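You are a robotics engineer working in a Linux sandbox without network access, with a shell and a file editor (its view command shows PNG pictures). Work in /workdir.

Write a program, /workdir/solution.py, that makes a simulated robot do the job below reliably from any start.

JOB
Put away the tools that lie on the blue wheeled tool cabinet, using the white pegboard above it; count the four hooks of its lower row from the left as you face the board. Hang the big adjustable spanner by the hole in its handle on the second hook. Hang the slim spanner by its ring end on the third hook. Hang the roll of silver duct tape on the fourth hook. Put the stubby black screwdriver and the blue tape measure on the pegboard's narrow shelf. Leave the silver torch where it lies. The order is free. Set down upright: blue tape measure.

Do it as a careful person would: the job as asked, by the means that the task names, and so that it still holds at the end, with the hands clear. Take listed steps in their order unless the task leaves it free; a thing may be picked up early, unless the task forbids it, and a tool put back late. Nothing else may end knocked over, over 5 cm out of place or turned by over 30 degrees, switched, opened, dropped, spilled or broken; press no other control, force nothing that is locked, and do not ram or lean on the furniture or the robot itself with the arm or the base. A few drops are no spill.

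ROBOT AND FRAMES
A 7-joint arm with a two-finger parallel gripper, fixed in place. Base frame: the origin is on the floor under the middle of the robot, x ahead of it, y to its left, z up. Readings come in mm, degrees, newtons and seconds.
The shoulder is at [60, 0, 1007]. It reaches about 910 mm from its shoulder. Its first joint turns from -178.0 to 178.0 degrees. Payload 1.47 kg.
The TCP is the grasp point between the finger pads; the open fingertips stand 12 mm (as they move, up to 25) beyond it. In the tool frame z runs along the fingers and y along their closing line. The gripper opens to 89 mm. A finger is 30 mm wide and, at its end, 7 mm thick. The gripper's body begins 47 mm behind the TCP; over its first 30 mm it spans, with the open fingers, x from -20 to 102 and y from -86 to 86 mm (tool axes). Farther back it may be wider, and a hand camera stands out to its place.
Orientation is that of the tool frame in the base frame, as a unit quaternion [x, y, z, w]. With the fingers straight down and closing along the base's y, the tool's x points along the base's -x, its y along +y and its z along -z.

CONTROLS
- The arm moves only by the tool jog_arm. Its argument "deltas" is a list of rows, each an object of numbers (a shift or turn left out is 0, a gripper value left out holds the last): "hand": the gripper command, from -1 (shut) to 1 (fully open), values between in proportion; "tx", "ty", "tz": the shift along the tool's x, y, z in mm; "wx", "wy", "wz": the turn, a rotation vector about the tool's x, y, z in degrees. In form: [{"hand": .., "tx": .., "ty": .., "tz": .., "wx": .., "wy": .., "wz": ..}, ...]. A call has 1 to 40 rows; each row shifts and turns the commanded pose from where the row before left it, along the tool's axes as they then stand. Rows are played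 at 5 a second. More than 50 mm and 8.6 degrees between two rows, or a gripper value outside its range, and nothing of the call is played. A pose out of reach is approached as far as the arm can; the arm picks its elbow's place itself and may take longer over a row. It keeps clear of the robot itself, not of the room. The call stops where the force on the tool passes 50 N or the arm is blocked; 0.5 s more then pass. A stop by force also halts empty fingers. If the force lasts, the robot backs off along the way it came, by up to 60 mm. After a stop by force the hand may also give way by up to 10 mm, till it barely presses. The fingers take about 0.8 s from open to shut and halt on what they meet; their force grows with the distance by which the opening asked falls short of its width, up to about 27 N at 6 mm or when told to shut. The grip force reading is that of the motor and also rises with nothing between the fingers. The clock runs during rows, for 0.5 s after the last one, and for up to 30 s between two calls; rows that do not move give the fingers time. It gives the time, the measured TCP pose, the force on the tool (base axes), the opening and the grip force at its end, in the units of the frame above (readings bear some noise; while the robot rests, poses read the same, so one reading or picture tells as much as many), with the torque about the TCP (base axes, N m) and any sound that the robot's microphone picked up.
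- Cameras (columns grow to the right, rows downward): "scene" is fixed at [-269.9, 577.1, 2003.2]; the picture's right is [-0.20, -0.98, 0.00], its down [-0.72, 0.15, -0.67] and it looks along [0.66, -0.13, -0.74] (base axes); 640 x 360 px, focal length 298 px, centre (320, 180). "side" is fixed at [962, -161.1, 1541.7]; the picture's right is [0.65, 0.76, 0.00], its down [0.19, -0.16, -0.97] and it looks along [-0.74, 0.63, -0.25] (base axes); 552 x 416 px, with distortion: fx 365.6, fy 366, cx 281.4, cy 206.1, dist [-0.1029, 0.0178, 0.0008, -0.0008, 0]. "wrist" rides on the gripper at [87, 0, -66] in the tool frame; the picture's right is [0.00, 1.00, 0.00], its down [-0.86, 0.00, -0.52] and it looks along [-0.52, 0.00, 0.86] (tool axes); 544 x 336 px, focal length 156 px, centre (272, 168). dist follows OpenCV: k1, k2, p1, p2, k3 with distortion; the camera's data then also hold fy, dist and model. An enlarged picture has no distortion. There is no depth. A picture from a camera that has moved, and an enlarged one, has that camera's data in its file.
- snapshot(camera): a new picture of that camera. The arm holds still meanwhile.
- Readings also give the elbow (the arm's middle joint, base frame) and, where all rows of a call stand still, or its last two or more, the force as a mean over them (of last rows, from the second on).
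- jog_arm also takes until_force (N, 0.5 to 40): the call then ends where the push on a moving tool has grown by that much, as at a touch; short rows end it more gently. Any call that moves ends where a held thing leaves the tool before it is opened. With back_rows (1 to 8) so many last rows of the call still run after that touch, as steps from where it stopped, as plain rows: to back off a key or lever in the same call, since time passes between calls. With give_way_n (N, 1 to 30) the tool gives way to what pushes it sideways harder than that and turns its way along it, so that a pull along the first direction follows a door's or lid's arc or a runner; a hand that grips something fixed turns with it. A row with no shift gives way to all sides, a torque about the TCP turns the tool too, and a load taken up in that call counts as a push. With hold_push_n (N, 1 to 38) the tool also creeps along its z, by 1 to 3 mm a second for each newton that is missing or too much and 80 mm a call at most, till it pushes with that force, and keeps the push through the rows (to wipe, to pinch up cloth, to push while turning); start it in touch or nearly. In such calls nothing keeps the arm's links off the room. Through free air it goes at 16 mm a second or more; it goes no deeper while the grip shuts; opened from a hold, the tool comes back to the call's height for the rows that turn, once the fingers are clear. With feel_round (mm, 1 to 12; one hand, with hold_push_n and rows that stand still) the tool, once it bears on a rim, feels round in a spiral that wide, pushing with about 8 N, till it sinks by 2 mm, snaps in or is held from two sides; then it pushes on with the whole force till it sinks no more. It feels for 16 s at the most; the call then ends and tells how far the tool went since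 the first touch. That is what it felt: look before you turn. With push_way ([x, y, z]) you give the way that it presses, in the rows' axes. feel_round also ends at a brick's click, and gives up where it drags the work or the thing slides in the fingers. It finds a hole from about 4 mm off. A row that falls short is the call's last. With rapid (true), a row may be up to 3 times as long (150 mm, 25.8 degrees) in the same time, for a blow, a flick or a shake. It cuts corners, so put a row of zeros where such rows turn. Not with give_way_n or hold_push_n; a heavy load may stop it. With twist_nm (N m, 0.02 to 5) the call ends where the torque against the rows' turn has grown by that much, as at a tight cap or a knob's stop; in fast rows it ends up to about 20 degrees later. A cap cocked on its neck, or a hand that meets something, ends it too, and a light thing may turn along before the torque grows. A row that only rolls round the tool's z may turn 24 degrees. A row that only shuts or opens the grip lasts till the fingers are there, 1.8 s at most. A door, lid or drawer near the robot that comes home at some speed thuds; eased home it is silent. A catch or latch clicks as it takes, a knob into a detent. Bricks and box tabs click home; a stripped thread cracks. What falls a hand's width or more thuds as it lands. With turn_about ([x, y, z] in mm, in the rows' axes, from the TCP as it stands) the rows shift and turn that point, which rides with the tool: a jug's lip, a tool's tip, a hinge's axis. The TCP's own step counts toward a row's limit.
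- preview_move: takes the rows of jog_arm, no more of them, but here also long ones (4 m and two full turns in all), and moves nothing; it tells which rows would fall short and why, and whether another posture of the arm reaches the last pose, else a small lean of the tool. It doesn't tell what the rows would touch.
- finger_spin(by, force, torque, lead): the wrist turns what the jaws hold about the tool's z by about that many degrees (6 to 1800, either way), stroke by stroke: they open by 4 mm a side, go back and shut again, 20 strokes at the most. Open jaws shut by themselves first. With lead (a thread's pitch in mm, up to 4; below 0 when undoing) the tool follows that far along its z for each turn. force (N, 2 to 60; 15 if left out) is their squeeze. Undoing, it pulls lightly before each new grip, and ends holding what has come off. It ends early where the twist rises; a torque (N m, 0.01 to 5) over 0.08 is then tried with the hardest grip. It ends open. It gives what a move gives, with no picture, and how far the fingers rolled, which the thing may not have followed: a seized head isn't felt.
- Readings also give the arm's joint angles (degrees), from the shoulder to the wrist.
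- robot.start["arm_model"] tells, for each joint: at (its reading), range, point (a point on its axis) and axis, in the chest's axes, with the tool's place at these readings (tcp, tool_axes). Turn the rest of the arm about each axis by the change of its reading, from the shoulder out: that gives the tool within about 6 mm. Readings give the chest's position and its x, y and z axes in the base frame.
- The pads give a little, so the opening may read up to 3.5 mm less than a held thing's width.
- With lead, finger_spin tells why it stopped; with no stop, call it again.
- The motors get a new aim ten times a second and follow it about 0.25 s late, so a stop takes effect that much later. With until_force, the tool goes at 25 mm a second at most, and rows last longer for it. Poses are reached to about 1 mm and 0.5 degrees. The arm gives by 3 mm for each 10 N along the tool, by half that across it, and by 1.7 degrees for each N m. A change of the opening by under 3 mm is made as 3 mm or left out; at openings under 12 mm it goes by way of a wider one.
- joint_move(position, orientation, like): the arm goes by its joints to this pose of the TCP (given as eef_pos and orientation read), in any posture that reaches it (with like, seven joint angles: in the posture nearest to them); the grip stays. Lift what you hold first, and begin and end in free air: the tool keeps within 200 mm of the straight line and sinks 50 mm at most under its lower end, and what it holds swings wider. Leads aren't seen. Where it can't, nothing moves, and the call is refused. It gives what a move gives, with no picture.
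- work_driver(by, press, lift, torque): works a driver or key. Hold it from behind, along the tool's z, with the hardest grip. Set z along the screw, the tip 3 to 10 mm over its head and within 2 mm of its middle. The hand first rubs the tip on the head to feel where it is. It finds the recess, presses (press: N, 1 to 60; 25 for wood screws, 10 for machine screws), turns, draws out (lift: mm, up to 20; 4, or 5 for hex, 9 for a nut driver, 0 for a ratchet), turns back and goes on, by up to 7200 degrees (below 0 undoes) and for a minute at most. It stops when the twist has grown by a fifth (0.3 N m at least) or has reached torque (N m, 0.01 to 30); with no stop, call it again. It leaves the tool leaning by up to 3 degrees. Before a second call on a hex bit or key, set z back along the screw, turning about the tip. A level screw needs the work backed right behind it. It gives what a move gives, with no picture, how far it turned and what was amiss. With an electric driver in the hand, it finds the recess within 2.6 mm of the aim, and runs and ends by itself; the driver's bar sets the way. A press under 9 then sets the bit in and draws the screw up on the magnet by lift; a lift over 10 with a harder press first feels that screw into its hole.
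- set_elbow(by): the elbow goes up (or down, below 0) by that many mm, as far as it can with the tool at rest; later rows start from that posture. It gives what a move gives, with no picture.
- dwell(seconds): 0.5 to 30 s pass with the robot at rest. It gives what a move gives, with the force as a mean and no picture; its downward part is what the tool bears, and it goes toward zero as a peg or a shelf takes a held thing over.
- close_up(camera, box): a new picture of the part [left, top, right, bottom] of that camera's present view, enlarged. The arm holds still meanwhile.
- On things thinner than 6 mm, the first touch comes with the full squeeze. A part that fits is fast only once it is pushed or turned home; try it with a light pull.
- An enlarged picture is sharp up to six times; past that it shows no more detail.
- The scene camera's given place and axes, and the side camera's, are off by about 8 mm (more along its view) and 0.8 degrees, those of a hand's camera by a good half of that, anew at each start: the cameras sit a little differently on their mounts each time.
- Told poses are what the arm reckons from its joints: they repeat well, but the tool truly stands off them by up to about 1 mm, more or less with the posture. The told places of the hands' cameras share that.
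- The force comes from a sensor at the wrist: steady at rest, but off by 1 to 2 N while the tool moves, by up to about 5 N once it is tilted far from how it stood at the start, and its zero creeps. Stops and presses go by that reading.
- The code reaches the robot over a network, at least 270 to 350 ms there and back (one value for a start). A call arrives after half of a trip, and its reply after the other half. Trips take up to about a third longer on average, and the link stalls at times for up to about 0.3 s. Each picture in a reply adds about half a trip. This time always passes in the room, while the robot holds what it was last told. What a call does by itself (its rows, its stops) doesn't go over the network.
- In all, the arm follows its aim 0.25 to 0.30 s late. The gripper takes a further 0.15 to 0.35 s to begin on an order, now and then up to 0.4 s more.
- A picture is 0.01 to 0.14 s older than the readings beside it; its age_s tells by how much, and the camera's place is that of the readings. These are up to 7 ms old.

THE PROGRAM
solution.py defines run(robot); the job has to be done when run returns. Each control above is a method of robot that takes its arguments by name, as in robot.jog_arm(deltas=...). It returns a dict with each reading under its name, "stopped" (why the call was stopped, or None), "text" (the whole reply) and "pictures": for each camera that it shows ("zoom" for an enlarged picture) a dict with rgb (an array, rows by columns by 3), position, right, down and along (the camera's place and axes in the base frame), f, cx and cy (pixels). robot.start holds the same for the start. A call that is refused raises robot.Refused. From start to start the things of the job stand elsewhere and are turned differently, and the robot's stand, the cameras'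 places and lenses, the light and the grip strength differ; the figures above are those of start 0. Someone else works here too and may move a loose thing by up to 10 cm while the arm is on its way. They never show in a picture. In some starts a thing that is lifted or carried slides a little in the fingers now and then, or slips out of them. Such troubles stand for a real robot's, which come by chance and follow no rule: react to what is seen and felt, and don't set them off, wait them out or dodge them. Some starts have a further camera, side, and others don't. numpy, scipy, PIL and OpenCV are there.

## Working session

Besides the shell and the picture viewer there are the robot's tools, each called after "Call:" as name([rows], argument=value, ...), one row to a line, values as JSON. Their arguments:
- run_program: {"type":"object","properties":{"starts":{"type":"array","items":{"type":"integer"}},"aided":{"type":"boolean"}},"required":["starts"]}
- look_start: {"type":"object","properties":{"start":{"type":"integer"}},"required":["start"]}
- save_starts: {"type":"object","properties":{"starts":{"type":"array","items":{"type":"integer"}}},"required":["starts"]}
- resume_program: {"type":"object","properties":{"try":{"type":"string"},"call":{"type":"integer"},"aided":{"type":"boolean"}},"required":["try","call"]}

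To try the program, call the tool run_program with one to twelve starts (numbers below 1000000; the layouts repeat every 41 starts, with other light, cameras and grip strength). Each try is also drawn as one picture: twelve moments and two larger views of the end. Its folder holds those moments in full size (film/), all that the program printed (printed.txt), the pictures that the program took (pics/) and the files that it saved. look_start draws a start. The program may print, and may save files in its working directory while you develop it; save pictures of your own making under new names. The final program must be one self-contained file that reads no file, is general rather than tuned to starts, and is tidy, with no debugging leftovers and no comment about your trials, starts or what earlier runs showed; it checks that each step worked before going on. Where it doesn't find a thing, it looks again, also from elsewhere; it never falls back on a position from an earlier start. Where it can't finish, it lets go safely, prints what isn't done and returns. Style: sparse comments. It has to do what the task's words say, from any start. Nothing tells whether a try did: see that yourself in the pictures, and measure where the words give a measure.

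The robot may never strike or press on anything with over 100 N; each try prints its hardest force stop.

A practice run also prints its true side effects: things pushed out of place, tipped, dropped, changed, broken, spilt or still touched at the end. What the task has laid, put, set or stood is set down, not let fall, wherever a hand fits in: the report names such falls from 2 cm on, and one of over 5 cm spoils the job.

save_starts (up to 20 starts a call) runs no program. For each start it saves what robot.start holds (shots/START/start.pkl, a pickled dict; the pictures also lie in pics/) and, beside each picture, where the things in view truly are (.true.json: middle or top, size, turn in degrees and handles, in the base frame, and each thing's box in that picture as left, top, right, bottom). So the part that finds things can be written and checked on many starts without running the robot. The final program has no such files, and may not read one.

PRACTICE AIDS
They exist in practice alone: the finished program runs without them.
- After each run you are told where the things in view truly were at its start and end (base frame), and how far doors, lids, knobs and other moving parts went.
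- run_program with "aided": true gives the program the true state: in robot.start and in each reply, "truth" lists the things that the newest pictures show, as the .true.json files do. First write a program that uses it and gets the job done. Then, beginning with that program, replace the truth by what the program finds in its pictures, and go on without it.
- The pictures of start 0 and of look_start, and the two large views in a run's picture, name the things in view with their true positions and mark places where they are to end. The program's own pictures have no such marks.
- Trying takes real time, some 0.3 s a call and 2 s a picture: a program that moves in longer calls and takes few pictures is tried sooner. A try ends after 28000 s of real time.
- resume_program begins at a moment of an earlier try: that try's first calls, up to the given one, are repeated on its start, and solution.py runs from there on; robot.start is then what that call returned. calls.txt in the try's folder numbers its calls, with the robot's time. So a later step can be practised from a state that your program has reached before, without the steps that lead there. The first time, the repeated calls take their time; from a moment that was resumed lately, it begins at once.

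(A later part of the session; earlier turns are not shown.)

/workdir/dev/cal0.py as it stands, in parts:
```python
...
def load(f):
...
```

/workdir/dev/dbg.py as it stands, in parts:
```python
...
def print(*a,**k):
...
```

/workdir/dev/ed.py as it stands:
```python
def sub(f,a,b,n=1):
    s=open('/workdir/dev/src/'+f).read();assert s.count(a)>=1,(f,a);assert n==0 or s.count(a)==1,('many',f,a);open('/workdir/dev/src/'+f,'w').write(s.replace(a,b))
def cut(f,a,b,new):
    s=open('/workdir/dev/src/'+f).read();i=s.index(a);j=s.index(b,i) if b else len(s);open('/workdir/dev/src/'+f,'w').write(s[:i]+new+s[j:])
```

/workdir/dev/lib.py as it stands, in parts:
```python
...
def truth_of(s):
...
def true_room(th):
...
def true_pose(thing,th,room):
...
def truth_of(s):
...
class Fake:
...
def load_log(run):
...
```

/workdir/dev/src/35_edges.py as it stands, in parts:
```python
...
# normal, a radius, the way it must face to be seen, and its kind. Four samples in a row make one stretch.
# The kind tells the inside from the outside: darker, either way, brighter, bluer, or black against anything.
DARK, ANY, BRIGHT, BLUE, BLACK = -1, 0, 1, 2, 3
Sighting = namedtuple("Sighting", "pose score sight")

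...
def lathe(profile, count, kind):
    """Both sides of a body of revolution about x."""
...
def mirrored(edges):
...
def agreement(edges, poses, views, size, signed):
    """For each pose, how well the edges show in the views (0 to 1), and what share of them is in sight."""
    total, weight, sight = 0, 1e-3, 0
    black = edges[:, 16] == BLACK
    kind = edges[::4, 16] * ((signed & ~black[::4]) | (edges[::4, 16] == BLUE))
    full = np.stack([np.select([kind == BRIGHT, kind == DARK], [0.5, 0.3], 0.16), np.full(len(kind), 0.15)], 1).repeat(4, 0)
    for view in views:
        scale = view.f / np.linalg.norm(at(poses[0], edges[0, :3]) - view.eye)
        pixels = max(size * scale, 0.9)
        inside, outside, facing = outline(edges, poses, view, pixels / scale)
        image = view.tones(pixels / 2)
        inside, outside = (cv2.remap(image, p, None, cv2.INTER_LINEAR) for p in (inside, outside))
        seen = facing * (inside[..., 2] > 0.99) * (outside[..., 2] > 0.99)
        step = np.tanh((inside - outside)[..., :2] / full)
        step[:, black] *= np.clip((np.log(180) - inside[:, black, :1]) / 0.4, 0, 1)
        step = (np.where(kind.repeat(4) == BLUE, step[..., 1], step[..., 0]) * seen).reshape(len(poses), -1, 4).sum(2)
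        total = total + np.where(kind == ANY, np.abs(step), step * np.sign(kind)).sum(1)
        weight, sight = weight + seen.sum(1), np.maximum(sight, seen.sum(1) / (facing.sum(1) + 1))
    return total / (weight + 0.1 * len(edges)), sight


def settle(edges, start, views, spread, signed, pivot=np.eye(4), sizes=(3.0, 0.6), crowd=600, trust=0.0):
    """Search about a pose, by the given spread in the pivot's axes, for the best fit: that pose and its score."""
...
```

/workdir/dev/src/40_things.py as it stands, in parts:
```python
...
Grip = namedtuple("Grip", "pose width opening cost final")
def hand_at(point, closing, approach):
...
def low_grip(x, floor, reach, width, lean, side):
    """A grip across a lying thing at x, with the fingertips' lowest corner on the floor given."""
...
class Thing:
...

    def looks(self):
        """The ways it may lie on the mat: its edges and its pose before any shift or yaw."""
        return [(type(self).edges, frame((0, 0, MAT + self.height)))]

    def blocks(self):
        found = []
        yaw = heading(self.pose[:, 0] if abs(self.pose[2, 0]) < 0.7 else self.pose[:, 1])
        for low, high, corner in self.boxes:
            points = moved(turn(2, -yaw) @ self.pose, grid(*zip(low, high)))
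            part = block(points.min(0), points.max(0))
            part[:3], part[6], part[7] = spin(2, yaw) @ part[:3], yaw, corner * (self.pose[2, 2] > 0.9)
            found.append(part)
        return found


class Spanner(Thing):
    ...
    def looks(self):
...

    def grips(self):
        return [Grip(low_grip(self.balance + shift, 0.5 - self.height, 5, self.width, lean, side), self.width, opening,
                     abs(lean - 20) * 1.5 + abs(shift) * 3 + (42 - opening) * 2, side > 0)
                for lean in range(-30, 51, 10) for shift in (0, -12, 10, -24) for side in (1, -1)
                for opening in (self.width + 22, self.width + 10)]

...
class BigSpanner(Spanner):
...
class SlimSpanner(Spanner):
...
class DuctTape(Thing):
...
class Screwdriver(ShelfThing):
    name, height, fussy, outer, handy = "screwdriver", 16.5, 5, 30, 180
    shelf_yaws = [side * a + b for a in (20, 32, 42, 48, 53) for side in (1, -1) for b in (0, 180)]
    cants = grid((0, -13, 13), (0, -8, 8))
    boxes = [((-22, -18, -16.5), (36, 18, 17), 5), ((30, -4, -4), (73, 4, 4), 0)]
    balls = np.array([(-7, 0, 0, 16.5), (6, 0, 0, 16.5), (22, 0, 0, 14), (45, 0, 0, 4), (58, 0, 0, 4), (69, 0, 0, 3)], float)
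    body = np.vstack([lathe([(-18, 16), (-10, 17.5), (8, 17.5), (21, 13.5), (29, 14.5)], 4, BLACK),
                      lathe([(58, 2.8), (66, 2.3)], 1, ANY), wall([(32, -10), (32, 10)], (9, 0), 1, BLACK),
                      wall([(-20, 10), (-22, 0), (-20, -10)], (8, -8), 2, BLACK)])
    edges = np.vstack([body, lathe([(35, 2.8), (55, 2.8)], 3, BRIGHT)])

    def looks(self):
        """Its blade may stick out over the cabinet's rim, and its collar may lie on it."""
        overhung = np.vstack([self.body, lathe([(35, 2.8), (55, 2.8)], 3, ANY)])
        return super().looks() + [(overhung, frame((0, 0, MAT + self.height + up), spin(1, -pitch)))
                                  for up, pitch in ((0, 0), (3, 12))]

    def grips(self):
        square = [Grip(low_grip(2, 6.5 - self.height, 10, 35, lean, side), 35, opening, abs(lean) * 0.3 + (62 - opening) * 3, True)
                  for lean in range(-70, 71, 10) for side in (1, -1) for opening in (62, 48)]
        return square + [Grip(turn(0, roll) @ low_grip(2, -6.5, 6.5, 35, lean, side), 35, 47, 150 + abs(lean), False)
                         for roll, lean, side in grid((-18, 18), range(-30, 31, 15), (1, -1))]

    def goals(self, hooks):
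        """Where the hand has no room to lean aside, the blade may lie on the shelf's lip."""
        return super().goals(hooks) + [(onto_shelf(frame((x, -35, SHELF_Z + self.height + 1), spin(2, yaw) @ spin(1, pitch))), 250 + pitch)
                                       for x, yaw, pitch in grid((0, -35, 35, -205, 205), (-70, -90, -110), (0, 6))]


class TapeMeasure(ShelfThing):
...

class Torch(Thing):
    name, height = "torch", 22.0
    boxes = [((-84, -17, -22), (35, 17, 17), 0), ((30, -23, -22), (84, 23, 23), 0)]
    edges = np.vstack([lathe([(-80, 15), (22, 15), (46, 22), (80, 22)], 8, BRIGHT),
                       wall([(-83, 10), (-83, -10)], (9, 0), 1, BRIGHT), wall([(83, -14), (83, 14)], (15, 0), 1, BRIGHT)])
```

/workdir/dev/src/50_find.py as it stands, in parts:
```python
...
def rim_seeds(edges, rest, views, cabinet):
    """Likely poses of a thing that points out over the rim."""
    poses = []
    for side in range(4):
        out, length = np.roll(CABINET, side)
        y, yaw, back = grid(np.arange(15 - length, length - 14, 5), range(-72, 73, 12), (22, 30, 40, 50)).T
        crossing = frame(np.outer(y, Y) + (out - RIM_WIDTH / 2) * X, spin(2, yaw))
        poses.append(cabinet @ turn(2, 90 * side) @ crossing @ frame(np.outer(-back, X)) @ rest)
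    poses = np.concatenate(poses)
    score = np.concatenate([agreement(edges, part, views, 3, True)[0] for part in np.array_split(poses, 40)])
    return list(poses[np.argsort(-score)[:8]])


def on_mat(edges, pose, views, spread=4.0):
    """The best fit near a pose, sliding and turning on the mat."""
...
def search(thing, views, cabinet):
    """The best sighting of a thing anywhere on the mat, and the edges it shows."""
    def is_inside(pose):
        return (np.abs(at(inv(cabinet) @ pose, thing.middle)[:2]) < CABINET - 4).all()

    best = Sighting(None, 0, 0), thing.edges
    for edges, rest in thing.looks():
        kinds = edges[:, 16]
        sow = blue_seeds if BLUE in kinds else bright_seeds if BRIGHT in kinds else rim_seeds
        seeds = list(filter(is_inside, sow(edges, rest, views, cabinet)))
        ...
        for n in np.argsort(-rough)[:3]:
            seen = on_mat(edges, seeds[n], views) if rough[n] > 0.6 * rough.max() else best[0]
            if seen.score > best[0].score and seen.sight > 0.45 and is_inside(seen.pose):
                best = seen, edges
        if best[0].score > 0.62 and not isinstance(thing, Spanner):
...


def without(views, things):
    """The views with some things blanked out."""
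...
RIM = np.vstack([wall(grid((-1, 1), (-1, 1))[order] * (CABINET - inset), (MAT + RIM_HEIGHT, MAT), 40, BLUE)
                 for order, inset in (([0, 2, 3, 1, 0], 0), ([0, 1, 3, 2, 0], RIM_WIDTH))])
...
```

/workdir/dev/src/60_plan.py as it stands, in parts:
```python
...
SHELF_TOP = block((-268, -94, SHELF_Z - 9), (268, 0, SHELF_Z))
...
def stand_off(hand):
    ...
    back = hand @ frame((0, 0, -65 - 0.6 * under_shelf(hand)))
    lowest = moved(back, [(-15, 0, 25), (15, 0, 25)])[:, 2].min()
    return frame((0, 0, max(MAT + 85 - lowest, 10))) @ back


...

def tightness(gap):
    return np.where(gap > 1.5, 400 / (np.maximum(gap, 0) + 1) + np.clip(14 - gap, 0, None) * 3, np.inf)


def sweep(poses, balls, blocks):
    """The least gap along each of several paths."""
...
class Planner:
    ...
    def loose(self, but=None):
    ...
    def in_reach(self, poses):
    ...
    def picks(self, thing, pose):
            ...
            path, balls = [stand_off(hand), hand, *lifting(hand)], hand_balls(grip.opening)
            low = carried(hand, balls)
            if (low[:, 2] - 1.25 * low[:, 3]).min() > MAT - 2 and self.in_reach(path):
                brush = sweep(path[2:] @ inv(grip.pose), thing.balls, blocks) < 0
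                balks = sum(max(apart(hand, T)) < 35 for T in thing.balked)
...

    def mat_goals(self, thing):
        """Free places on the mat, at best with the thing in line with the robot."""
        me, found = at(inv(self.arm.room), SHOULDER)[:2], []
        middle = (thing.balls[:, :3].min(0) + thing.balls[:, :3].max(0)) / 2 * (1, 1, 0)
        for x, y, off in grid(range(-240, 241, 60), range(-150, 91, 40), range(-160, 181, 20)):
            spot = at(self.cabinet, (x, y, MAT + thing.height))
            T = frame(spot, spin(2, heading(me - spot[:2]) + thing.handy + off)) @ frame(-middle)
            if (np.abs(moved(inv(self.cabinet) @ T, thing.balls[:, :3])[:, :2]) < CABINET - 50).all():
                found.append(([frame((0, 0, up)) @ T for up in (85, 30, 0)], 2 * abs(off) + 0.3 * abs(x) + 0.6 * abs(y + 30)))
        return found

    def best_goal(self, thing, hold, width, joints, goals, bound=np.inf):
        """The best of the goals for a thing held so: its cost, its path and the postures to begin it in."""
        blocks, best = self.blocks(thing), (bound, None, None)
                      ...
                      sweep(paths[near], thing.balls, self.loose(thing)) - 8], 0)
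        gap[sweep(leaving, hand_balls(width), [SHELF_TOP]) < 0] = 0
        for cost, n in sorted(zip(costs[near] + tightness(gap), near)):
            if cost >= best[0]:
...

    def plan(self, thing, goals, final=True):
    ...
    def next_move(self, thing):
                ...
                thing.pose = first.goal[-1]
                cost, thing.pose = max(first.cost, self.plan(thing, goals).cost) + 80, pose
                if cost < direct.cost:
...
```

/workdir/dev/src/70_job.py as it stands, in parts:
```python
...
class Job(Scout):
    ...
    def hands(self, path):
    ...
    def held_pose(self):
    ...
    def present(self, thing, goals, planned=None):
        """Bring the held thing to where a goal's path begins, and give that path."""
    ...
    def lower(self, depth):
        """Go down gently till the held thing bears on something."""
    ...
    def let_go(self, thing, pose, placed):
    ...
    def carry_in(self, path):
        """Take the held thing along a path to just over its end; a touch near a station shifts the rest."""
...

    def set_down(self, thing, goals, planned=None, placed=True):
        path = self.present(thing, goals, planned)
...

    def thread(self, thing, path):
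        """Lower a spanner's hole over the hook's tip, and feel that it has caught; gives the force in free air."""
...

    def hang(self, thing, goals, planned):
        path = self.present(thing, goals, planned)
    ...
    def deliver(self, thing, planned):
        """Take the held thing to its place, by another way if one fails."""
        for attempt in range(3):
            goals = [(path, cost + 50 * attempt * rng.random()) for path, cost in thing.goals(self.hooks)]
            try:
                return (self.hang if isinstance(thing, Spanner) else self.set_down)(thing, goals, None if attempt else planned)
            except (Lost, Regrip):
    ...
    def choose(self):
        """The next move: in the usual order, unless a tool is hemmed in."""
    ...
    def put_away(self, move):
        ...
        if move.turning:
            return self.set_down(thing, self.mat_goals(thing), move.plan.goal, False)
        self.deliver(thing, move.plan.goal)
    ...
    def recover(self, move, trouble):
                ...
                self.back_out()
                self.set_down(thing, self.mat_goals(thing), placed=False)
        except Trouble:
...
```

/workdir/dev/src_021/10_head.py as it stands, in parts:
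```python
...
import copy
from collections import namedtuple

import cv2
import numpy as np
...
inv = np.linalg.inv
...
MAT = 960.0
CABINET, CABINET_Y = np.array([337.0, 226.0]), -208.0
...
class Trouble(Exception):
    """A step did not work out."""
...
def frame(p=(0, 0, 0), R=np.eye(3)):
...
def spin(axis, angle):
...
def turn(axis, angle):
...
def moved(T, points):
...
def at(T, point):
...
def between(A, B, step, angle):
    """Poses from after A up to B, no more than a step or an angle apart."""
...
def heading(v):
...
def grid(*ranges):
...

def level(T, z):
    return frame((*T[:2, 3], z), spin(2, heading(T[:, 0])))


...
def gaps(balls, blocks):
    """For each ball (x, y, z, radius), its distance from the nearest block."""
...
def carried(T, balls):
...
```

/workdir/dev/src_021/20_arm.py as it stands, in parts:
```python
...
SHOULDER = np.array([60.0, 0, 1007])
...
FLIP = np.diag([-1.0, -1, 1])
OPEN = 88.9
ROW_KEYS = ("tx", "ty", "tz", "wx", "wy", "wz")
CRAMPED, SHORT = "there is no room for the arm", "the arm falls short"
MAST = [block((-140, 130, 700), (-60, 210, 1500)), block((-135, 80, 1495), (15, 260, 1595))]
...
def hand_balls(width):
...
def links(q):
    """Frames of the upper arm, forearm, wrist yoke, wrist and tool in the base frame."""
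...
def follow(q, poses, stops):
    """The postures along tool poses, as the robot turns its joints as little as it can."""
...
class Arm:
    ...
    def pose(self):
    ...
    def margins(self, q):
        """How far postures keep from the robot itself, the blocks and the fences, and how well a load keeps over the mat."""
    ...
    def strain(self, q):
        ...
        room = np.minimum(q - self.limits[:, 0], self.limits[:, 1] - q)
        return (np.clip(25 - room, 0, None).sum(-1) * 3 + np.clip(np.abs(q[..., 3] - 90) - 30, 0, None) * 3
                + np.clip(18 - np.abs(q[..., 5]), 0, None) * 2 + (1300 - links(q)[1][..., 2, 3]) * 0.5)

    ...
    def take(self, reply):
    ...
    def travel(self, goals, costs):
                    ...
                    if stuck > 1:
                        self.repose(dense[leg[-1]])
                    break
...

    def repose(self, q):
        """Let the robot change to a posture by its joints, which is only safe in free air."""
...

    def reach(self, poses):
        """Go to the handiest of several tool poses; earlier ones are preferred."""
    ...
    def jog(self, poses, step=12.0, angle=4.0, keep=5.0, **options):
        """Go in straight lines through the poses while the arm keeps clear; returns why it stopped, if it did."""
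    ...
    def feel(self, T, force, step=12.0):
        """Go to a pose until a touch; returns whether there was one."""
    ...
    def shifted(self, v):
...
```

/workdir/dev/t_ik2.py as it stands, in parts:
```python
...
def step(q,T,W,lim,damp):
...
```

View /workdir/view/m.png

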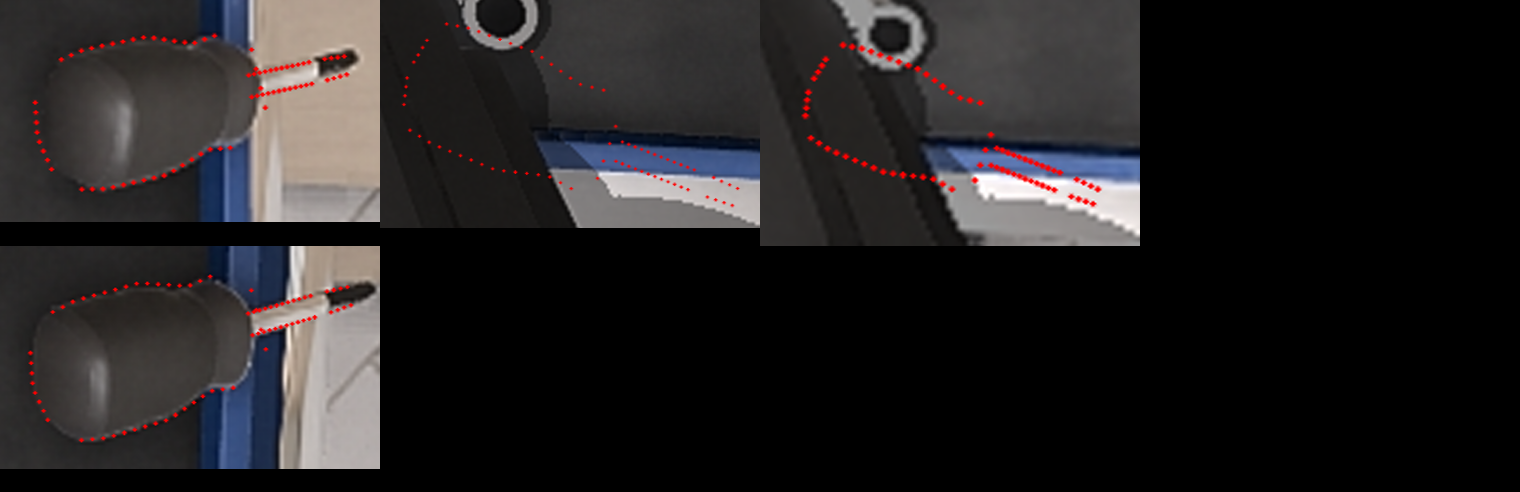

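```bash
cd /workdir/dev; cat > /tmp/e4.py <<'E'
exec(open('/workdir/dev/ed.py').read())
sub('50_find.py','range(-72, 73, 12), (22, 30, 40, 50)','range(-60, 61, 12), (26, 34, 42, 50)')
sub('50_find.py','''    score = np.concatenate([agreement(edges, part, views, 3, True)[0] for part in np.array_split(poses, 40)])
''','''    score = np.concatenate([np.multiply(*agreement(edges, part, views, 3, True)) for part in np.array_split(poses, 40)])
''')
sub('50_find.py','''            if seen.score > best[0].score and seen.sight > 0.45 and is_inside(seen.pose):
''','''            seen = seen._replace(score=seen.score * min(0.4 + 0.7 * seen.sight, 1))
            if seen.score > best[0].score and is_inside(seen.pose):
''')
sub('50_find.py','''            seen = on_mat(edges, seeds[n], views) if rough[n] > 0.6 * rough.max() else best[0]
''','''            if rough[n] < 0.6 * rough.max():
                break
            seen = on_mat(edges, seeds[n], views)
''')
sub('40_things.py','((0, 0), (3, 12))','((0, 0), (4, 8))')
E
python3 /tmp/e4.py; cat > t_absent.py <<'E'
exec(open('/workdir/dev/lib.py').read())
for run in sys.argv[1:]:
  L=load_log(run);V=[v for v in L['V'] if v.where[1].startswith('mat_views')]
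  for k in range(6,min(len(V)-5,25),6):
    views=V[k:k+6];cab=settle(RIM,views[0].cabinet,views,(5,4,0,0,0,.5),True,views[0].cabinet,(5,1.5),150).pose
    found=[]
    for t in [BigSpanner(),SlimSpanner(),DuctTape(),Torch(),TapeMeasure()]:
        t.pose,done=views[0].things[t.name]
        if not done and t.pose is not None: found.append(t)
    W=without(views,found);t=Screwdriver();line=f'{run} {k} placed={views[0].things[t.name][1]}'
    for n,(e,rest) in enumerate(t.looks()):
        t.looks=lambda:[(e,rest)];r,_=search(t,W,cab)
        if r.pose is not None: line+=f' | {r.score:.2f} {r.sight:.2f} {at(r.pose,(26,0,0))[:2].round()} {heading(r.pose[:,0]):.0f}'
    print(line,flush=True)
E
(timeout 550 python3 t_absent.py 021_start33 021_start17 021_start26 021_start28 021_start29 020_start0 020_start10 > /tmp/a.txt & timeout 550 python3 t_absent.py 021_start30 021_start31 021_start32 021_start34 020_start16 020_start19 020_start20 020_start22 020_start25 > /tmp/b.txt; wait); cat /tmp/a.txt /tmp/b.txt
```

```text
021_start33 6 placed=False | 0.39 0.95 [ 302. -194.] -99 | 0.57 0.99 [ 323. -195.] 65 | 0.69 0.99 [ 257. -420.] -169
021_start33 12 placed=False | 0.45 0.34 [-312. -316.] 99 | 0.70 0.99 [-275.    2.] 8 | 0.69 0.99 [-274.   -3.] 8
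021_start33 18 placed=False | 0.36 0.99 [ 301. -234.] 104 | 0.72 0.99 [ 261. -422.] -172 | 0.70 0.99 [ 253. -421.] -168
021_start33 24 placed=False | 0.37 0.12 [ -38. -423.] -168 | 0.61 0.99 [ 320. -235.] -76 | 0.67 0.99 [-275.   -2.] 3
021_start17 6 placed=True | 0.40 0.99 [-210. -139.] 154 | 0.67 0.99 [277.   4.] 156 | 0.72 0.99 [ 272. -419.] -166
021_start26 6 placed=False | 0.69 0.99 [ 126. -190.] 90 | 0.66 0.94 [279.  -2.] 169 | 0.65 0.99 [ 253. -423.] -167
021_start26 12 placed=True | 0.33 0.99 [  99. -371.] 66 | 0.60 0.99 [281.   1.] 154 | 0.63 0.99 [ 221. -422.] -166
021_start26 18 placed=True | 0.39 0.99 [   6. -215.] -91 | 0.64 0.99 [280.  -2.] 161 | 0.65 0.99 [277.  -5.] 165
021_start29 6 placed=True | 0.37 0.99 [-151. -176.] -58 | 0.67 0.99 [-278.   -2.] 12 | 0.60 0.99 [ 277. -422.] -159
020_start0 6 placed=False | 0.36 0.99 [-327. -166.] -97 | 0.65 0.99 [281.   2.] 148 | 0.65 0.97 [279.  -5.] 154
020_start0 12 placed=False | 0.36 0.14 [ -26. -426.] -171 | 0.61 0.95 [274.   3.] 155 | 0.66 0.99 [ 269. -418.] -158
020_start0 18 placed=False | 0.44 0.88 [-332. -389.] 84 | 0.66 0.94 [277.   3.] 155 | 0.67 0.81 [274.  -8.] 171
020_start0 24 placed=False | 0.35 0.62 [-331. -375.] 87 | 0.68 0.79 [268.  -1.] 172 | 0.69 0.99 [ 263. -419.] -168
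021_start31 6 placed=True | 0.33 0.99 [-280. -245.] -15 | 0.68 0.99 [-279.   -1.] 11 | 0.60 0.99 [ 267. -419.] -161
021_start34 6 placed=False | 0.74 0.99 [ 164. -267.] 118 | 0.63 0.99 [278.   1.] 156 | 0.62 0.99 [273.  -2.] 162
021_start34 12 placed=True | 0.25 0.18 [228. -40.] -120 | 0.64 0.95 [279.   1.] 171 | 0.65 0.94 [277.  -5.] 177
021_start34 18 placed=True | 0.71 0.99 [275.   3.] 171 | 0.70 0.99 [273.  -2.] 176
021_start34 24 placed=True | 0.44 0.58 [ -51. -310.] 76 | 0.67 0.99 [276.  -2.] 147 | 0.68 0.96 [268.  -5.] 160
020_start16 6 placed=True | 0.41 0.61 [215. -10.] 19 | 0.59 0.99 [276.  -3.] 170 | 0.60 0.99 [ 265. -416.] -17
020_start20 6 placed=True | 0.44 0.99 [-274. -300.] -32 | 0.65 0.99 [280.   3.] 156 | 0.65 0.99 [277.  -5.] 163
020_start20 12 placed=True | 0.41 0.99 [  88. -302.] 74 | 0.67 0.99 [319. -42.] -67 | 0.63 0.99 [276.  -1.] 162
020_start20 18 placed=True | 0.34 0.99 [  19. -272.] 82 | 0.65 0.99 [278.   0.] 171 | 0.66 0.99 [ 278. -422.] -16
020_start22 6 placed=False | 0.75 0.99 [ 161. -189.] -21 | 0.67 0.99 [-277.   -3.] 12 | 0.58 0.99 [ 276. -419.] -164
020_start25 6 placed=True | 0.44 0.99 [-332. -394.] -80 | 0.62 0.99 [-275.    1.] 17 | 0.66 0.99 [ 261. -419.] -168
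```

```bash
cd /workdir/dev; cat > /tmp/e5.py <<'E'
exec(open('/workdir/dev/ed.py').read())
sub('35_edges.py','''        step[:, black] *= np.clip((np.log(180) - inside[:, black, :1]) / 0.4, 0, 1)
''','''        step[:, black] *= np.clip((BLACK_LIMIT - inside[:, black, :2]) / (0.4, 0.1), 0, 1).min(2, keepdims=True)
''')
sub('35_edges.py','''Sighting = named''','''BLACK_LIMIT = np.array([np.log(180), 0.2])
Sighting = named''')
sub('40_things.py','lathe([(58, 2.8), (66, 2.3)], 1, ANY)','lathe([(58, 2.8), (66, 2.3)], 1, BLACK)')
E
python3 /tmp/e5.py; (timeout 550 python3 t_absent.py 021_start33 021_start17 021_start26  > /tmp/a.txt & timeout 550 python3 t_absent.py  021_start34 020_start20 020_start22 020_start25 > /tmp/b.txt; wait); cat /tmp/a.txt /tmp/b.txt
```

```text
021_start33 6 placed=False | 0.28 0.99 [ 294. -236.] 76 | 0.50 0.99 [ 319. -183.] 62 | 0.58 0.99 [ 321. -205.] 15
021_start33 12 placed=False | 0.30 0.57 [-331. -372.] 92 | 0.67 0.99 [ 327. -201.] 17 | 0.66 0.99 [ 325. -202.] 16
021_start33 18 placed=False | 0.28 0.99 [ 299. -235.] 99 | 0.66 0.99 [ 327. -200.] 18 | 0.63 0.99 [ 326. -203.] 15
021_start33 24 placed=False | 0.23 0.99 [-329. -302.] -96 | 0.52 0.99 [ 320. -190.] 50 | 0.61 0.99 [ 321. -202.] 20
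021_start17 6 placed=True | 0.35 0.99 [-217. -134.] 151 | 0.56 0.99 [ 256. -430.] -176 | 0.55 0.99 [ 258. -426.] -174
021_start26 6 placed=False | 0.69 0.99 [ 126. -190.] 90 | 0.53 0.99 [ 252. -431.] -175 | 0.55 0.99 [ 250. -430.] -177
021_start26 12 placed=True | 0.31 0.99 [  99. -372.] 69 | 0.47 0.99 [213.   3.] 20 | 0.50 0.83 [ 205. -430.] -179
021_start26 18 placed=True | 0.35 0.99 [   9. -217.] -103 | 0.54 0.99 [ 209. -431.] -173 | 0.52 0.99 [ 199. -429.] -175
021_start34 6 placed=False | 0.74 0.99 [ 164. -267.] 117 | 0.51 0.77 [272.   6.] 16 | 0.40 0.99 [22. -1.] 158
021_start34 12 placed=True | 0.18 0.73 [  51. -383.] 165 | 0.45 0.99 [270.   6.] 163 | 0.35 0.99 [-332. -413.] -150
021_start34 18 placed=True | 0.21 0.87 [-301.   12.] -171 | 0.51 0.99 [-323. -428.] -10 | 0.55 0.99 [-320. -426.] -3
021_start34 24 placed=True | 0.38 0.60 [ -51. -309.] 76 | 0.48 0.97 [271.   4.] 160 | 0.37 0.99 [-27.  -0.] 171
020_start20 6 placed=True | 0.36 0.99 [-274. -300.] -32 | 0.54 0.81 [226.   3.] 158 | 0.51 0.92 [167.  -2.] 170
020_start20 12 placed=True | 0.34 0.99 [ 134. -161.] -79 | 0.52 0.99 [213.   6.] 20 | 0.46 0.99 [-17.  -2.] 18
020_start20 18 placed=True | 0.33 0.99 [  21. -241.] 78 | 0.50 0.99 [ 284. -421.] -22 | 0.50 0.99 [ 215. -423.] -167
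020_start22 6 placed=False | 0.75 0.99 [ 161. -189.] -21 | 0.42 0.99 [-16.   4.] 156 | 0.48 0.99 [  82. -428.] -177
020_start25 6 placed=True | 0.26 0.99 [-330. -392.] 93 | 0.46 0.99 [ 254. -420.] -152 | 0.55 0.99 [-256. -426.] -11
```

```bash
cd /workdir/dev; cat > /tmp/e6.py <<'E'
exec(open('/workdir/dev/ed.py').read())
cut('35_edges.py','# The kind tells','Sighting = named','''# By its kind the inside is darker, brighter or bluer than the outside, or black or pale against anything.
DARK, ANY, BRIGHT, BLUE, BLACK, PALE = range(-1, 5)
''')
cut('35_edges.py','    black = edges[:, 16]','    full =','''    kind = edges[::4, 16] * np.isin(edges[::4, 16], (DARK, BRIGHT, BLUE) if signed else BLUE)
    grey = edges[:, 16] >= BLACK
    limit, slope = np.where(edges[grey, 16] == BLACK, [[np.log(180)], [-0.4]], [[np.log(80)], [0.4]])
''')
sub('35_edges.py','''        step = np.tanh((inside - outside)[..., :2] / full)
        step[:, black] *= np.clip((BLACK_LIMIT - inside[:, black, :2]) / (0.4, 0.1), 0, 1).min(2, keepdims=True)
''','''        step = np.tanh((inside - outside)[..., :2] / full)
        step[:, grey, 0] *= np.clip(np.minimum((inside[:, grey, 0] - limit) / slope, 2 - 10 * inside[:, grey, 1]), 0, 1)
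''')
sub('40_things.py','3, ANY)])','3, PALE)])')
E
python3 /tmp/e6.py; (timeout 550 python3 t_absent.py 021_start33 021_start17 021_start26  > /tmp/a.txt & timeout 550 python3 t_absent.py  021_start34 020_start20 020_start22 020_start25 > /tmp/b.txt; wait); cat /tmp/a.txt /tmp/b.txt
```

```text
021_start33 6 placed=False | 0.28 0.99 [ 294. -236.] 76 | 0.62 0.99 [ 325. -202.] 16 | 0.57 0.99 [ 321. -205.] 15
021_start33 12 placed=False | 0.30 0.57 [-331. -372.] 92 | 0.66 0.99 [ 327. -202.] 17 | 0.65 0.99 [ 325. -202.] 16
021_start33 18 placed=False | 0.28 0.99 [ 299. -235.] 99 | 0.67 0.99 [ 327. -202.] 16 | 0.61 0.99 [ 326. -203.] 15
021_start33 24 placed=False | 0.23 0.99 [-329. -302.] -96 | 0.64 0.99 [ 328. -200.] 19 | 0.58 0.99 [ 324. -200.] 23
021_start17 6 placed=True | 0.35 0.99 [-217. -134.] 151 | 0.36 0.99 [153.  10.] 152 | 0.36 0.99 [150.   4.] 160
021_start26 6 placed=False | 0.69 0.99 [ 126. -190.] 90 | 0.36 0.99 [212.   8.] 27 | 0.34 0.99 [269.   3.] 160
021_start26 12 placed=True | 0.31 0.99 [  99. -372.] 69 | 0.36 0.99 [209.   8.] 27 | 0.38 0.99 [259.   3.] 165
021_start26 18 placed=True | 0.35 0.99 [   9. -217.] -103 | 0.38 0.99 [209.   8.] 27 | 0.37 0.99 [212.   1.] 19
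021_start34 6 placed=False | 0.74 0.99 [ 164. -267.] 117 | 0.40 0.77 [ 4. 11.] 23 | 0.35 0.99 [17.  5.] 161
021_start34 12 placed=True | 0.18 0.73 [  51. -383.] 165 | 0.35 0.99 [-332. -414.] -151 | 0.35 0.99 [-332. -414.] -150
021_start34 18 placed=True | 0.21 0.87 [-301.   12.] -171 | 0.40 0.99 [-328. -413.] -152 | 0.37 0.99 [-327. -411.] -150
021_start34 24 placed=True | 0.38 0.60 [ -51. -309.] 76 | 0.33 0.99 [209.  10.] 26 | 0.31 0.99 [157.   3.] 152
020_start20 6 placed=True | 0.36 0.99 [-274. -300.] -32 | 0.38 0.99 [207.   9.] 28 | 0.36 0.95 [161.   0.] 153
020_start20 12 placed=True | 0.34 0.99 [ 134. -161.] -79 | 0.40 0.99 [210.  10.] 28 | 0.39 0.99 [210.   5.] 19
020_start20 18 placed=True | 0.33 0.99 [  21. -241.] 78 | 0.38 0.99 [211.  10.] 28 | 0.38 0.99 [209.   4.] 22
020_start22 6 placed=False | 0.75 0.99 [ 161. -189.] -21 | 0.33 0.99 [59. 11.] 156 | 0.31 0.99 [-13.   2.] 148
020_start25 6 placed=True | 0.26 0.99 [-330. -392.] 93 | 0.32 0.99 [153.   7.] 150 | 0.30 0.99 [65.  2.] 164
```

```bash
cd /workdir/dev; cat > /tmp/e7.py <<'E'
exec(open('/workdir/dev/ed.py').read())
cut('40_things.py','    def looks(self):\n        """The ways it may lie','    def blocks','''    def outlines(self):
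        return [type(self).edges]

    def rests(self):
        """The ways it may rest on the mat, before any shift or yaw."""
        return [frame((0, 0, MAT + self.height))]

''')
cut('40_things.py','    def looks(self):\n        return [(edges, frame','    def grips','''    def outlines(self):
        return [type(self).edges, mirrored(type(self).edges)]

''')
cut('40_things.py','    def looks(self):\n        """Its blade','    def grips','''    def outlines(self):
        """Its blade may stick out over the cabinet's rim."""
        return super().outlines() + [np.vstack([self.body, lathe([(35, 2.8), (55, 2.8)], 3, PALE)])]

''')
cut('40_things.py','    def looks(self):\n        return super().looks()','class Torch','''    def rests(self):
        return super().rests() + [frame((0, 0, MAT + 18), spin(2, a) @ spin(0, a)) for a in (90, -90)]

    def grips(self):
        """By its flanks; the grips across it only serve to turn it or stand it up."""
        found = []
        for lean, side in grid(range(-90, 91, 10), (1, -1)):
            approach = spin(1, lean) @ -Z
            found += [Grip(hand_at(up * Z - 8 * approach, side * Y, approach), 30, opening,
                           abs(lean) * 0.3 + (60 - opening) * 3 + 2 * up, True) for opening in (60, 46) for up in (0, 11)]
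            across = [(-5 * Z, X, spin(0, lean) @ -Z, 71)] + [(0 * Z, Z, spin(2, lean) @ way, 68) for way in (Y, -Y)]
            found += [Grip(hand_at(spot - back * approach, side * closing, approach), width, OPEN, 60 + 3 * back, False)
                      for spot, closing, approach, width in across for back in (3, 13)]
        return found


''')
sub('50_find.py','    for edges, rest in thing.looks():\n','    for edges, rest in product(thing.outlines(), thing.rests()):\n')
sub('10_head.py','from collections import namedtuple\n','from collections import namedtuple\nfrom itertools import product\n')
cut('60_plan.py','    def mat_goals','    def best_goal','''    def mat_goals(self, thing):
        """Free places on the mat, at best with the thing upright and in line with the robot."""
        me, found = at(inv(self.arm.room), SHOULDER)[:2], []
        middle = (thing.balls[:, :3].min(0) + thing.balls[:, :3].max(0)) / 2 * (1, 1, 0)
        for rest, (x, y, off) in product(thing.rests(), grid(range(-240, 241, 60), range(-150, 91, 40), range(-160, 181, 20))):
            spot = at(self.cabinet, (x, y, 0))
            T = frame(spot, spin(2, heading(me - spot[:2]) + thing.handy + off)) @ rest @ frame(-middle)
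            if (np.abs(moved(inv(self.cabinet) @ T, thing.balls[:, :3])[:, :2]) < CABINET - 50).all():
                cost = 2 * abs(off) + 0.3 * abs(x) + 0.6 * abs(y + 30) + 400 * (1 - T[2, 2])
                found.append(([frame((0, 0, up)) @ T for up in (85, 30, 0)], cost))
        return found

''')
sub('60_plan.py','''            low = carried(hand, balls)
            if (low[:, 2] - 1.25 * low[:, 3]).min() > MAT - 2 and self.in_reach(path):
''','''            if lowest(hand, balls) > MAT - 2 and self.in_reach(path):
''')
sub('60_plan.py','''def tightness(''','''def lowest(hand, balls):
    return (moved(hand, balls[:, :3])[..., 2] - 1.25 * balls[:, 3]).min(-1)


def tightness(''')
sub('60_plan.py','''    lowest = moved(back, [(-15, 0, 25), (15, 0, 25)])[:, 2].min()
    return frame((0, 0, max(MAT + 85 - lowest, 10))) @ back''','''    tips = moved(back, [(-15, 0, 25), (15, 0, 25)])[:, 2].min()
    return frame((0, 0, max(MAT + 85 - tips, 10))) @ back''')
sub('60_plan.py','''        gap[sweep(leaving, hand_balls(width), [SHELF_TOP]) < 0] = 0
''','''        gap[(sweep(leaving, hand_balls(width), [SHELF_TOP]) < 0) | (lowest(hands[:, -1], hand_balls(width)) < MAT - 8)] = 0
''')
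sub('60_plan.py','max(first.cost, self.plan(thing, goals).cost) + 80, pose','max(first.cost, min(self.plan(thing, goals).cost, 2000)) + 80, pose')
sub('10_head.py','''def level(T, z):
    return frame((*T[:2, 3], z), spin(2, heading(T[:, 0])))
''','''def settled(T, rest):
    """A pose with the height and tilt of another, keeping its own place and yaw."""
    return frame((*T[:2, 3], rest[2, 3]), spin(2, heading(T[:3, :3] @ rest[0, :3])) @ rest[:3, :3])
''')
cut('70_job.py','    def set_down','    def thread','''    def seat(self, thing, height):
        """Lower a thing onto the shelf. If it bears early, it has sunk in the fingers or stands on the lip."""
        arm = self.arm
        self.lower(26)
        if self.held_pose()[2, 3] > height + 9:
            arm.jog([arm.shifted(3 * Z)])
            if arm.feel(arm.shifted(14 * Y), 3, 1):
                arm.jog([arm.shifted(-3 * Y)])
            self.lower(40)
        if self.held_pose()[2, 3] > height + 9 + max(thing.sags):
            raise Trouble("it comes to rest too high")

    def shelve(self, thing, goals, planned):
        path = self.present(thing, goals, planned)
        self.carry_in(path)
        self.seat(thing, path[-1][2, 3])
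        self.let_go(thing, settled(self.held_pose(), frame(path[-1][:3, 3])), True)

    def hang_roll(self, thing, goals, planned):
        path = self.present(thing, goals, planned)
        self.carry_in(path)
        self.lower(26)
        if self.held_pose()[2, 3] > path[-1][2, 3] + 15:
            raise Trouble("it comes to rest too high")
        self.let_go(thing, self.held_pose(), True)

    def set_down(self, thing, planned=None):
        """Put the held thing on the mat."""
        path = self.present(thing, self.mat_goals(thing), planned)
        self.carry_in(path)
        self.lower(26)
        self.let_go(thing, settled(self.held_pose(), path[-1]), False)

''')
sub('70_job.py','    def hang(self, thing','    def hang_spanner(self, thing')
sub('70_job.py','''        for attempt in range(3):
            goals =''','''        step = self.shelve if isinstance(thing, ShelfThing) else self.hang_spanner if isinstance(thing, Spanner) else self.hang_roll
        for attempt in range(3):
            goals =''')
sub('70_job.py','return (self.hang if isinstance(thing, Spanner) else self.set_down)(thing, goals','return step(thing, goals')
sub('70_job.py','self.set_down(thing, self.mat_goals(thing), move.plan.goal, False)','self.set_down(thing, move.plan.goal)')
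sub('70_job.py','self.set_down(thing, self.mat_goals(thing), placed=False)','self.set_down(thing)')
E
python3 /tmp/e7.py; grep -n "level(\|looks()" src/*.py; cat > t_lying.py <<'E'
exec(open('/workdir/dev/lib.py').read())
r=np.random.default_rng(int(sys.argv[1]))
for k in range(int(sys.argv[2])):
    s=int(r.integers(40)) if k else 21;th=truth_of(s);J=Job(Fake(s));J.arm.room=true_room(th);J.hooks[:,2]=1422
    for t in J.things: t.pose=true_pose(t,th,J.arm.room)
    tm=J.tools[1];J.tools=[tm]
    while True:
        x,y,yaw=r.uniform(-285,285),r.uniform(-380,-35),r.uniform(0,360)
        if not k: x,y,yaw=-300,-146,124+r.choice([90,-90])
        tm.pose=frame((x,y,0),spin(2,yaw))@tm.rests()[r.integers(1,3)]
        if gaps(carried(tm.pose,tm.balls),J.loose(tm)).min()>8 or not k: break
    line=f'{s} me {at(inv(J.arm.room),SHOULDER)[:2].round()} at {x:.0f} {y:.0f} {heading(tm.pose[:,2]):.0f}';t0=time.time()
    while (m:=J.choose()) and tm.tries<5:
        _,t,p,turning=m;t.tries+=1;t.pose=p.goal[-1];t.placed=not turning
        line+=f' | {"TURN" if turning else "put"} w{p.grip.width} {p.cost:.0f} up{t.pose[2,2]:.0f}'
    print(line,'' if tm.placed else 'LEFT',f'{time.time()-t0:.0f}s',flush=True)
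E
(timeout 560 python3 t_lying.py 1 14 > /tmp/a.txt 2>&1 & timeout 560 python3 t_lying.py 2 14 > /tmp/b.txt 2>&1; wait); cat /tmp/a.txt /tmp/b.txt
```

```text
21 me [ 208. -733.] at -300 -146 34 LEFT 0s
9 me [ 150. -716.] at -44 -94 147 | TURN w68 615 up0 | TURN w71 225 up1 | put w30 225 up1  37s
25 me [  50. -816.] at -97 -108 109 LEFT 0s
18 me [ 208. -733.] at -209 -241 73 | TURN w68 591 up0 | TURN w71 254 up1 | put w30 199 up1  31s
10 me [  50. -716.] at 143 -283 175 | TURN w71 177 up1 | put w30 233 up1  26s
39 me [  92. -733.] at 263 -130 -165 | TURN w71 218 up1 | put w30 192 up1  13s
11 me [   7. -733.] at -193 -45 -174 | TURN w68 623 up0 | TURN w71 241 up1 | put w30 193 up1  27s
4 me [ 107. -733.] at 70 -112 -139 | TURN w71 250 up1 | put w30 259 up1  16s
36 me [ 142. -783.] at -262 -198 165 | TURN w68 649 up0 | TURN w71 205 up1 | put w30 245 up1  24s
2 me [  92. -733.] at 81 -86 -147 | TURN w71 225 up1 | put w30 229 up1  12s
10 me [  50. -716.] at 164 -314 -71 | TURN w71 236 up1 | put w30 233 up1  34s
7 me [ 150. -716.] at -239 -85 -50 LEFT 0s
35 me [ 100. -716.] at -44 -177 9 | TURN w71 331 up1 | put w30 216 up1  19s
26 me [ 150. -816.] at 239 -95 -41 | TURN w71 309 up1 | put w30 287 up1  10s
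21 me [ 208. -733.] at -300 -146 -146 LEFT 0s
13 me [ 293. -733.] at 130 -315 20 | TURN w71 183 up1 | put w30 290 up1  17s
22 me [  -7. -733.] at 266 -144 141 | TURN w68 633 up0 | TURN w71 318 up1 | put w30 221 up1  34s
1 me [ 192. -834.] at -88 -204 -39 | TURN w71 381 up1 | put w30 277 up1  10s
35 me [ 100. -716.] at -104 -61 170 | TURN w68 639 up0 | TURN w71 277 up1 | put w30 216 up1  35s
22 me [  -7. -733.] at 219 -145 -54 | TURN w71 209 up1 | put w30 221 up1  17s
25 me [  50. -816.] at -53 -202 -146 | TURN w71 157 up1 | put w30 269 up1  12s
34 me [   7. -733.] at -35 -72 -139 | TURN w71 190 up1 | put w30 219 up1  12s
33 me [  92. -733.] at -1 -141 122 | TURN w68 564 up0 | TURN w71 265 up1 | put w30 191 up1  34s
20 me [  42. -783.] at -162 -345 14 | TURN w71 181 up1 | put w30 255 up1  17s
28 me [ 243. -783.] at -25 -70 -59 | TURN w71 224 up1 | put w30 391 up1  13s
15 me [ 150. -766.] at 270 -176 -84 | TURN w71 256 up1 | put w30 238 up1  25s
16 me [ -42. -783.] at 2 -57 -90 | TURN w71 315 up1 | put w30 177 up1  7s
2 me [  92. -733.] at -156 -142 -160 | TURN w68 653 up0 | TURN w71 296 up1 | put w30 202 up1  31s
```

```bash
cd /workdir/dev; cat > /tmp/e8.py <<'E'
exec(open('/workdir/dev/ed.py').read())
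cut('40_things.py','            across = [(-5','\n\nclass Torch','''            approach = spin(0, lean / 2) @ -Z
            found.append(Grip(hand_at(-5 * Z - 3 * approach, side * X, approach), 71, OPEN, 70, False))
        for rest, (yaw, x, width) in product(self.rests()[1:], ((0, -6, 71), (90, 0, 68))):
            found += [Grip(inv(rest) @ turn(2, yaw) @ low_grip(x, MAT + floor, 10, width, lean, side), width, OPEN, 60 + 5 * floor, False)
                      for lean, side, floor in grid(range(-70, 71, 10), (1, -1), (3, 13))]
        return found
''')
E
python3 /tmp/e8.py; (timeout 570 python3 t_lying.py 1 14 > /tmp/a.txt 2>&1 & timeout 570 python3 t_lying.py 3 16 > /tmp/b.txt 2>&1; wait); cat /tmp/a.txt /tmp/b.txt
```

```text
21 me [ 208. -733.] at -300 -146 34 | TURN w68 686 up0 | TURN w71 306 up1 | put w30 219 up1  30s
9 me [ 150. -716.] at -44 -94 147 | TURN w68 615 up0 | TURN w71 212 up1 | put w30 225 up1  44s
25 me [  50. -816.] at -97 -108 109 | TURN w71 763 up0 | TURN w71 189 up1 | put w30 269 up1  27s
18 me [ 208. -733.] at -209 -241 73 | TURN w68 595 up0 | TURN w71 255 up1 | put w30 199 up1  44s
10 me [  50. -716.] at 143 -283 175 | TURN w71 170 up1 | put w30 233 up1  31s
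39 me [  92. -733.] at 263 -130 -165 | TURN w71 213 up1 | put w30 192 up1  18s
11 me [   7. -733.] at -193 -45 -174 | TURN w68 618 up0 | TURN w71 222 up1 | put w30 193 up1  30s
4 me [ 107. -733.] at 70 -112 -139 | TURN w71 243 up1 | put w30 259 up1  17s
36 me [ 142. -783.] at -262 -198 165 | TURN w68 639 up0 | TURN w71 196 up1 | put w30 245 up1  31s
2 me [  92. -733.] at 81 -86 -147 | TURN w71 224 up1 | put w30 229 up1  13s
10 me [  50. -716.] at 164 -314 -71 | TURN w71 213 up1 | put w30 233 up1  41s
7 me [ 150. -716.] at -239 -85 -50 LEFT 1s
35 me [ 100. -716.] at -44 -177 9 | TURN w71 334 up1 | put w30 216 up1  31s
26 me [ 150. -816.] at 239 -95 -41 | TURN w71 304 up1 | put w30 287 up1  12s
21 me [ 208. -733.] at -300 -146 34 | TURN w68 686 up0 | TURN w71 306 up1 | put w30 219 up1  31s
1 me [ 192. -834.] at -38 -215 58 | TURN w68 620 up0 | TURN w71 208 up1 | put w30 277 up1  26s
27 me [ 150. -716.] at -220 -245 -174 | TURN w68 559 up0 | TURN w71 320 up1 | put w30 240 up1  46s
16 me [ -42. -783.] at 49 -125 -16 | TURN w71 489 up1 | put w30 254 up1  15s
31 me [ 208. -733.] at -284 -44 107 LEFT 1s
12 me [  50. -816.] at 223 -178 170 | TURN w71 449 up1 | put w30 296 up1  11s
30 me [  42. -783.] at -268 -136 135 | TURN w71 699 up0 | TURN w71 258 up1 | put w30 261 up1  36s
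3 me [ -92. -733.] at 91 -59 75 | TURN w71 764 up0 | TURN w71 316 up1 | put w30 228 up1  44s
25 me [  50. -816.] at -115 -124 -100 | TURN w71 310 up1 | put w30 307 up1  12s
8 me [ 142. -783.] at 188 -153 -114 | TURN w71 171 up1 | put w30 274 up1  17s
32 me [ 208. -733.] at -41 -118 -44 | TURN w71 193 up1 | put w30 263 up1  14s
4 me [ 107. -733.] at 199 -244 173 | TURN w71 274 up1 | put w30 214 up1  30s
5 me [ -92. -733.] at 113 -279 -46 | TURN w71 248 up1 | put w30 270 up1  37s
11 me [   7. -733.] at -182 -122 -89 | TURN w71 262 up1 | put w30 193 up1  15s
13 me [ 293. -733.] at -189 -47 -135 | TURN w68 695 up0 | TURN w71 233 up1 | put w30 295 up1  27s
24 me [ 142. -783.] at 268 -108 -76 | TURN w71 219 up1 | put w30 278 up1  12s
```

```bash
cd /workdir/dev; cat > /tmp/e9.py <<'E'
exec(open('/workdir/dev/ed.py').read())
cut('20_arm.py','    def repose','    def reach','''    def repose(self, ahead):
        """Let the robot change by its joints to a roomy one of the postures ahead, which is only safe in free air."""
        ends = np.array([self.joints, ahead[np.minimum(self.margins(ahead)[:, 0], 20).argmax()]])
        for rise in (0, 60, 120):
            lifts = [between(T, frame(rise * Z) @ T, 30, 3) for T in links(ends)[4]]
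            here, there = (follow(q, lift, self.stops)[-1] for q, lift in zip(ends, lifts))
            if self.margins(np.array([here, there]))[:, 1:3].min() > 70:
                self.jog([self.shifted(rise * Z)], 30)
                T = lifts[1][-1]
                with suppress(self.robot.Refused):
                    self.take(self.robot.joint_move(position=T[:3, 3].tolist(), like=there.tolist(),
                                                    orientation=Rotation.from_matrix(T[:3, :3]).as_quat().tolist()))
                return

''')
sub('20_arm.py','self.repose(dense[leg[-1]])','self.repose(dense[leg[-1]:])')
sub('10_head.py','from itertools','from contextlib import suppress\nfrom itertools')
sub('20_arm.py','''        return (np.clip(25 - room, 0, None).sum(-1) * 3 + np.clip(np.abs(q[..., 3] - 90) - 30, 0, None) * 3
''','''        return (np.clip(JOINT_ROOM - room, 0, None).sum(-1) * 3 + np.clip(np.abs(q[..., 3] - 90) - 30, 0, None) * 3
''')
sub('20_arm.py','OPEN = 88.9\n','OPEN = 88.9\nJOINT_ROOM = np.array([45, 25, 25, 25, 25, 25, 25])\n')
E
python3 /tmp/e9.py; cat > mkresume.py <<'E'
# usage: mkresume.py RUN CALL [skip]  -> debug build that restores the state of the last picture before that call
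exec(open('/workdir/dev/lib.py').read())
import base64,subprocess
run,call=sys.argv[1],int(sys.argv[2]);L=load_log(run)
v=[v for v in L['V'] if v.call<=call][-1];w=[u for u in L['V'] if u.call>call]
u=w[0] if w and v.where[1].startswith('mat_views') else v
mount=inv(v.told)@v.room@v.pose
start=pickle.load(open(f"/workdir/shots/{int(run.split('start')[1])%41}/start.pkl",'rb'))
S=dict(room=v.room,mount=mount,hooks=v.hooks,cabinet=u.cabinet,things=u.things,skip=len(sys.argv)>3,model=start['arm_model'])
subprocess.run('/workdir/dev/build.sh')
open('/workdir/solution.py','a').write(f'''
import base64
_S=pickle.loads(base64.b64decode({base64.b64encode(pickle.dumps(S))!r}))
def _bearings(self):
    self.arm.room,self.eyes.mount,self.hooks,self.cabinet=_S['room'],_S['mount'],_S['hooks'],_S['cabinet']
    for t in self.things: t.pose,t.placed=_S['things'][t.name]
    if _S['skip']:
        def once(): del self.survey
        self.survey=once
Job.find_bearings=_bearings
_run2=run
def run(robot):
    robot.start.setdefault('arm_model',_S['model'])
    if 'wrist' not in robot.start.get('pictures',{{}}): robot.start['pictures']=robot.snapshot(camera='wrist')['pictures']
    _run2(robot)
''')
print({k:(None if p is None else p[:3,3].round(),d) for k,(p,d) in u.things.items()})
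E
python3 mkresume.py 021_start21 26 skip; sed -n 22,28p ../runs/021_start21/calls.txt | cut -c1-150
```

```text
1817 ../solution.py
{'adjustable spanner': (array([  -3., -359.,  964.]), False), 'slim spanner': (array([ -90., -221.,  964.]), False), 'duct tape': (array([-271., -339.,  984.]), False), 'torch': (array([ 229., -105.,  982.]), False), 'tape measure': (array([-156.,  -82.,  994.]), False), 'screwdriver': (array([ 284., -337.,  976.]), False)}
22 38.9 s close_up
23 39.4 s close_up
24 63.4 s jog_arm
25 67.9 s jog_arm
26 71.2 s jog_arm
27 73.8 s jog_arm
28 77.0 s jog_arm
```

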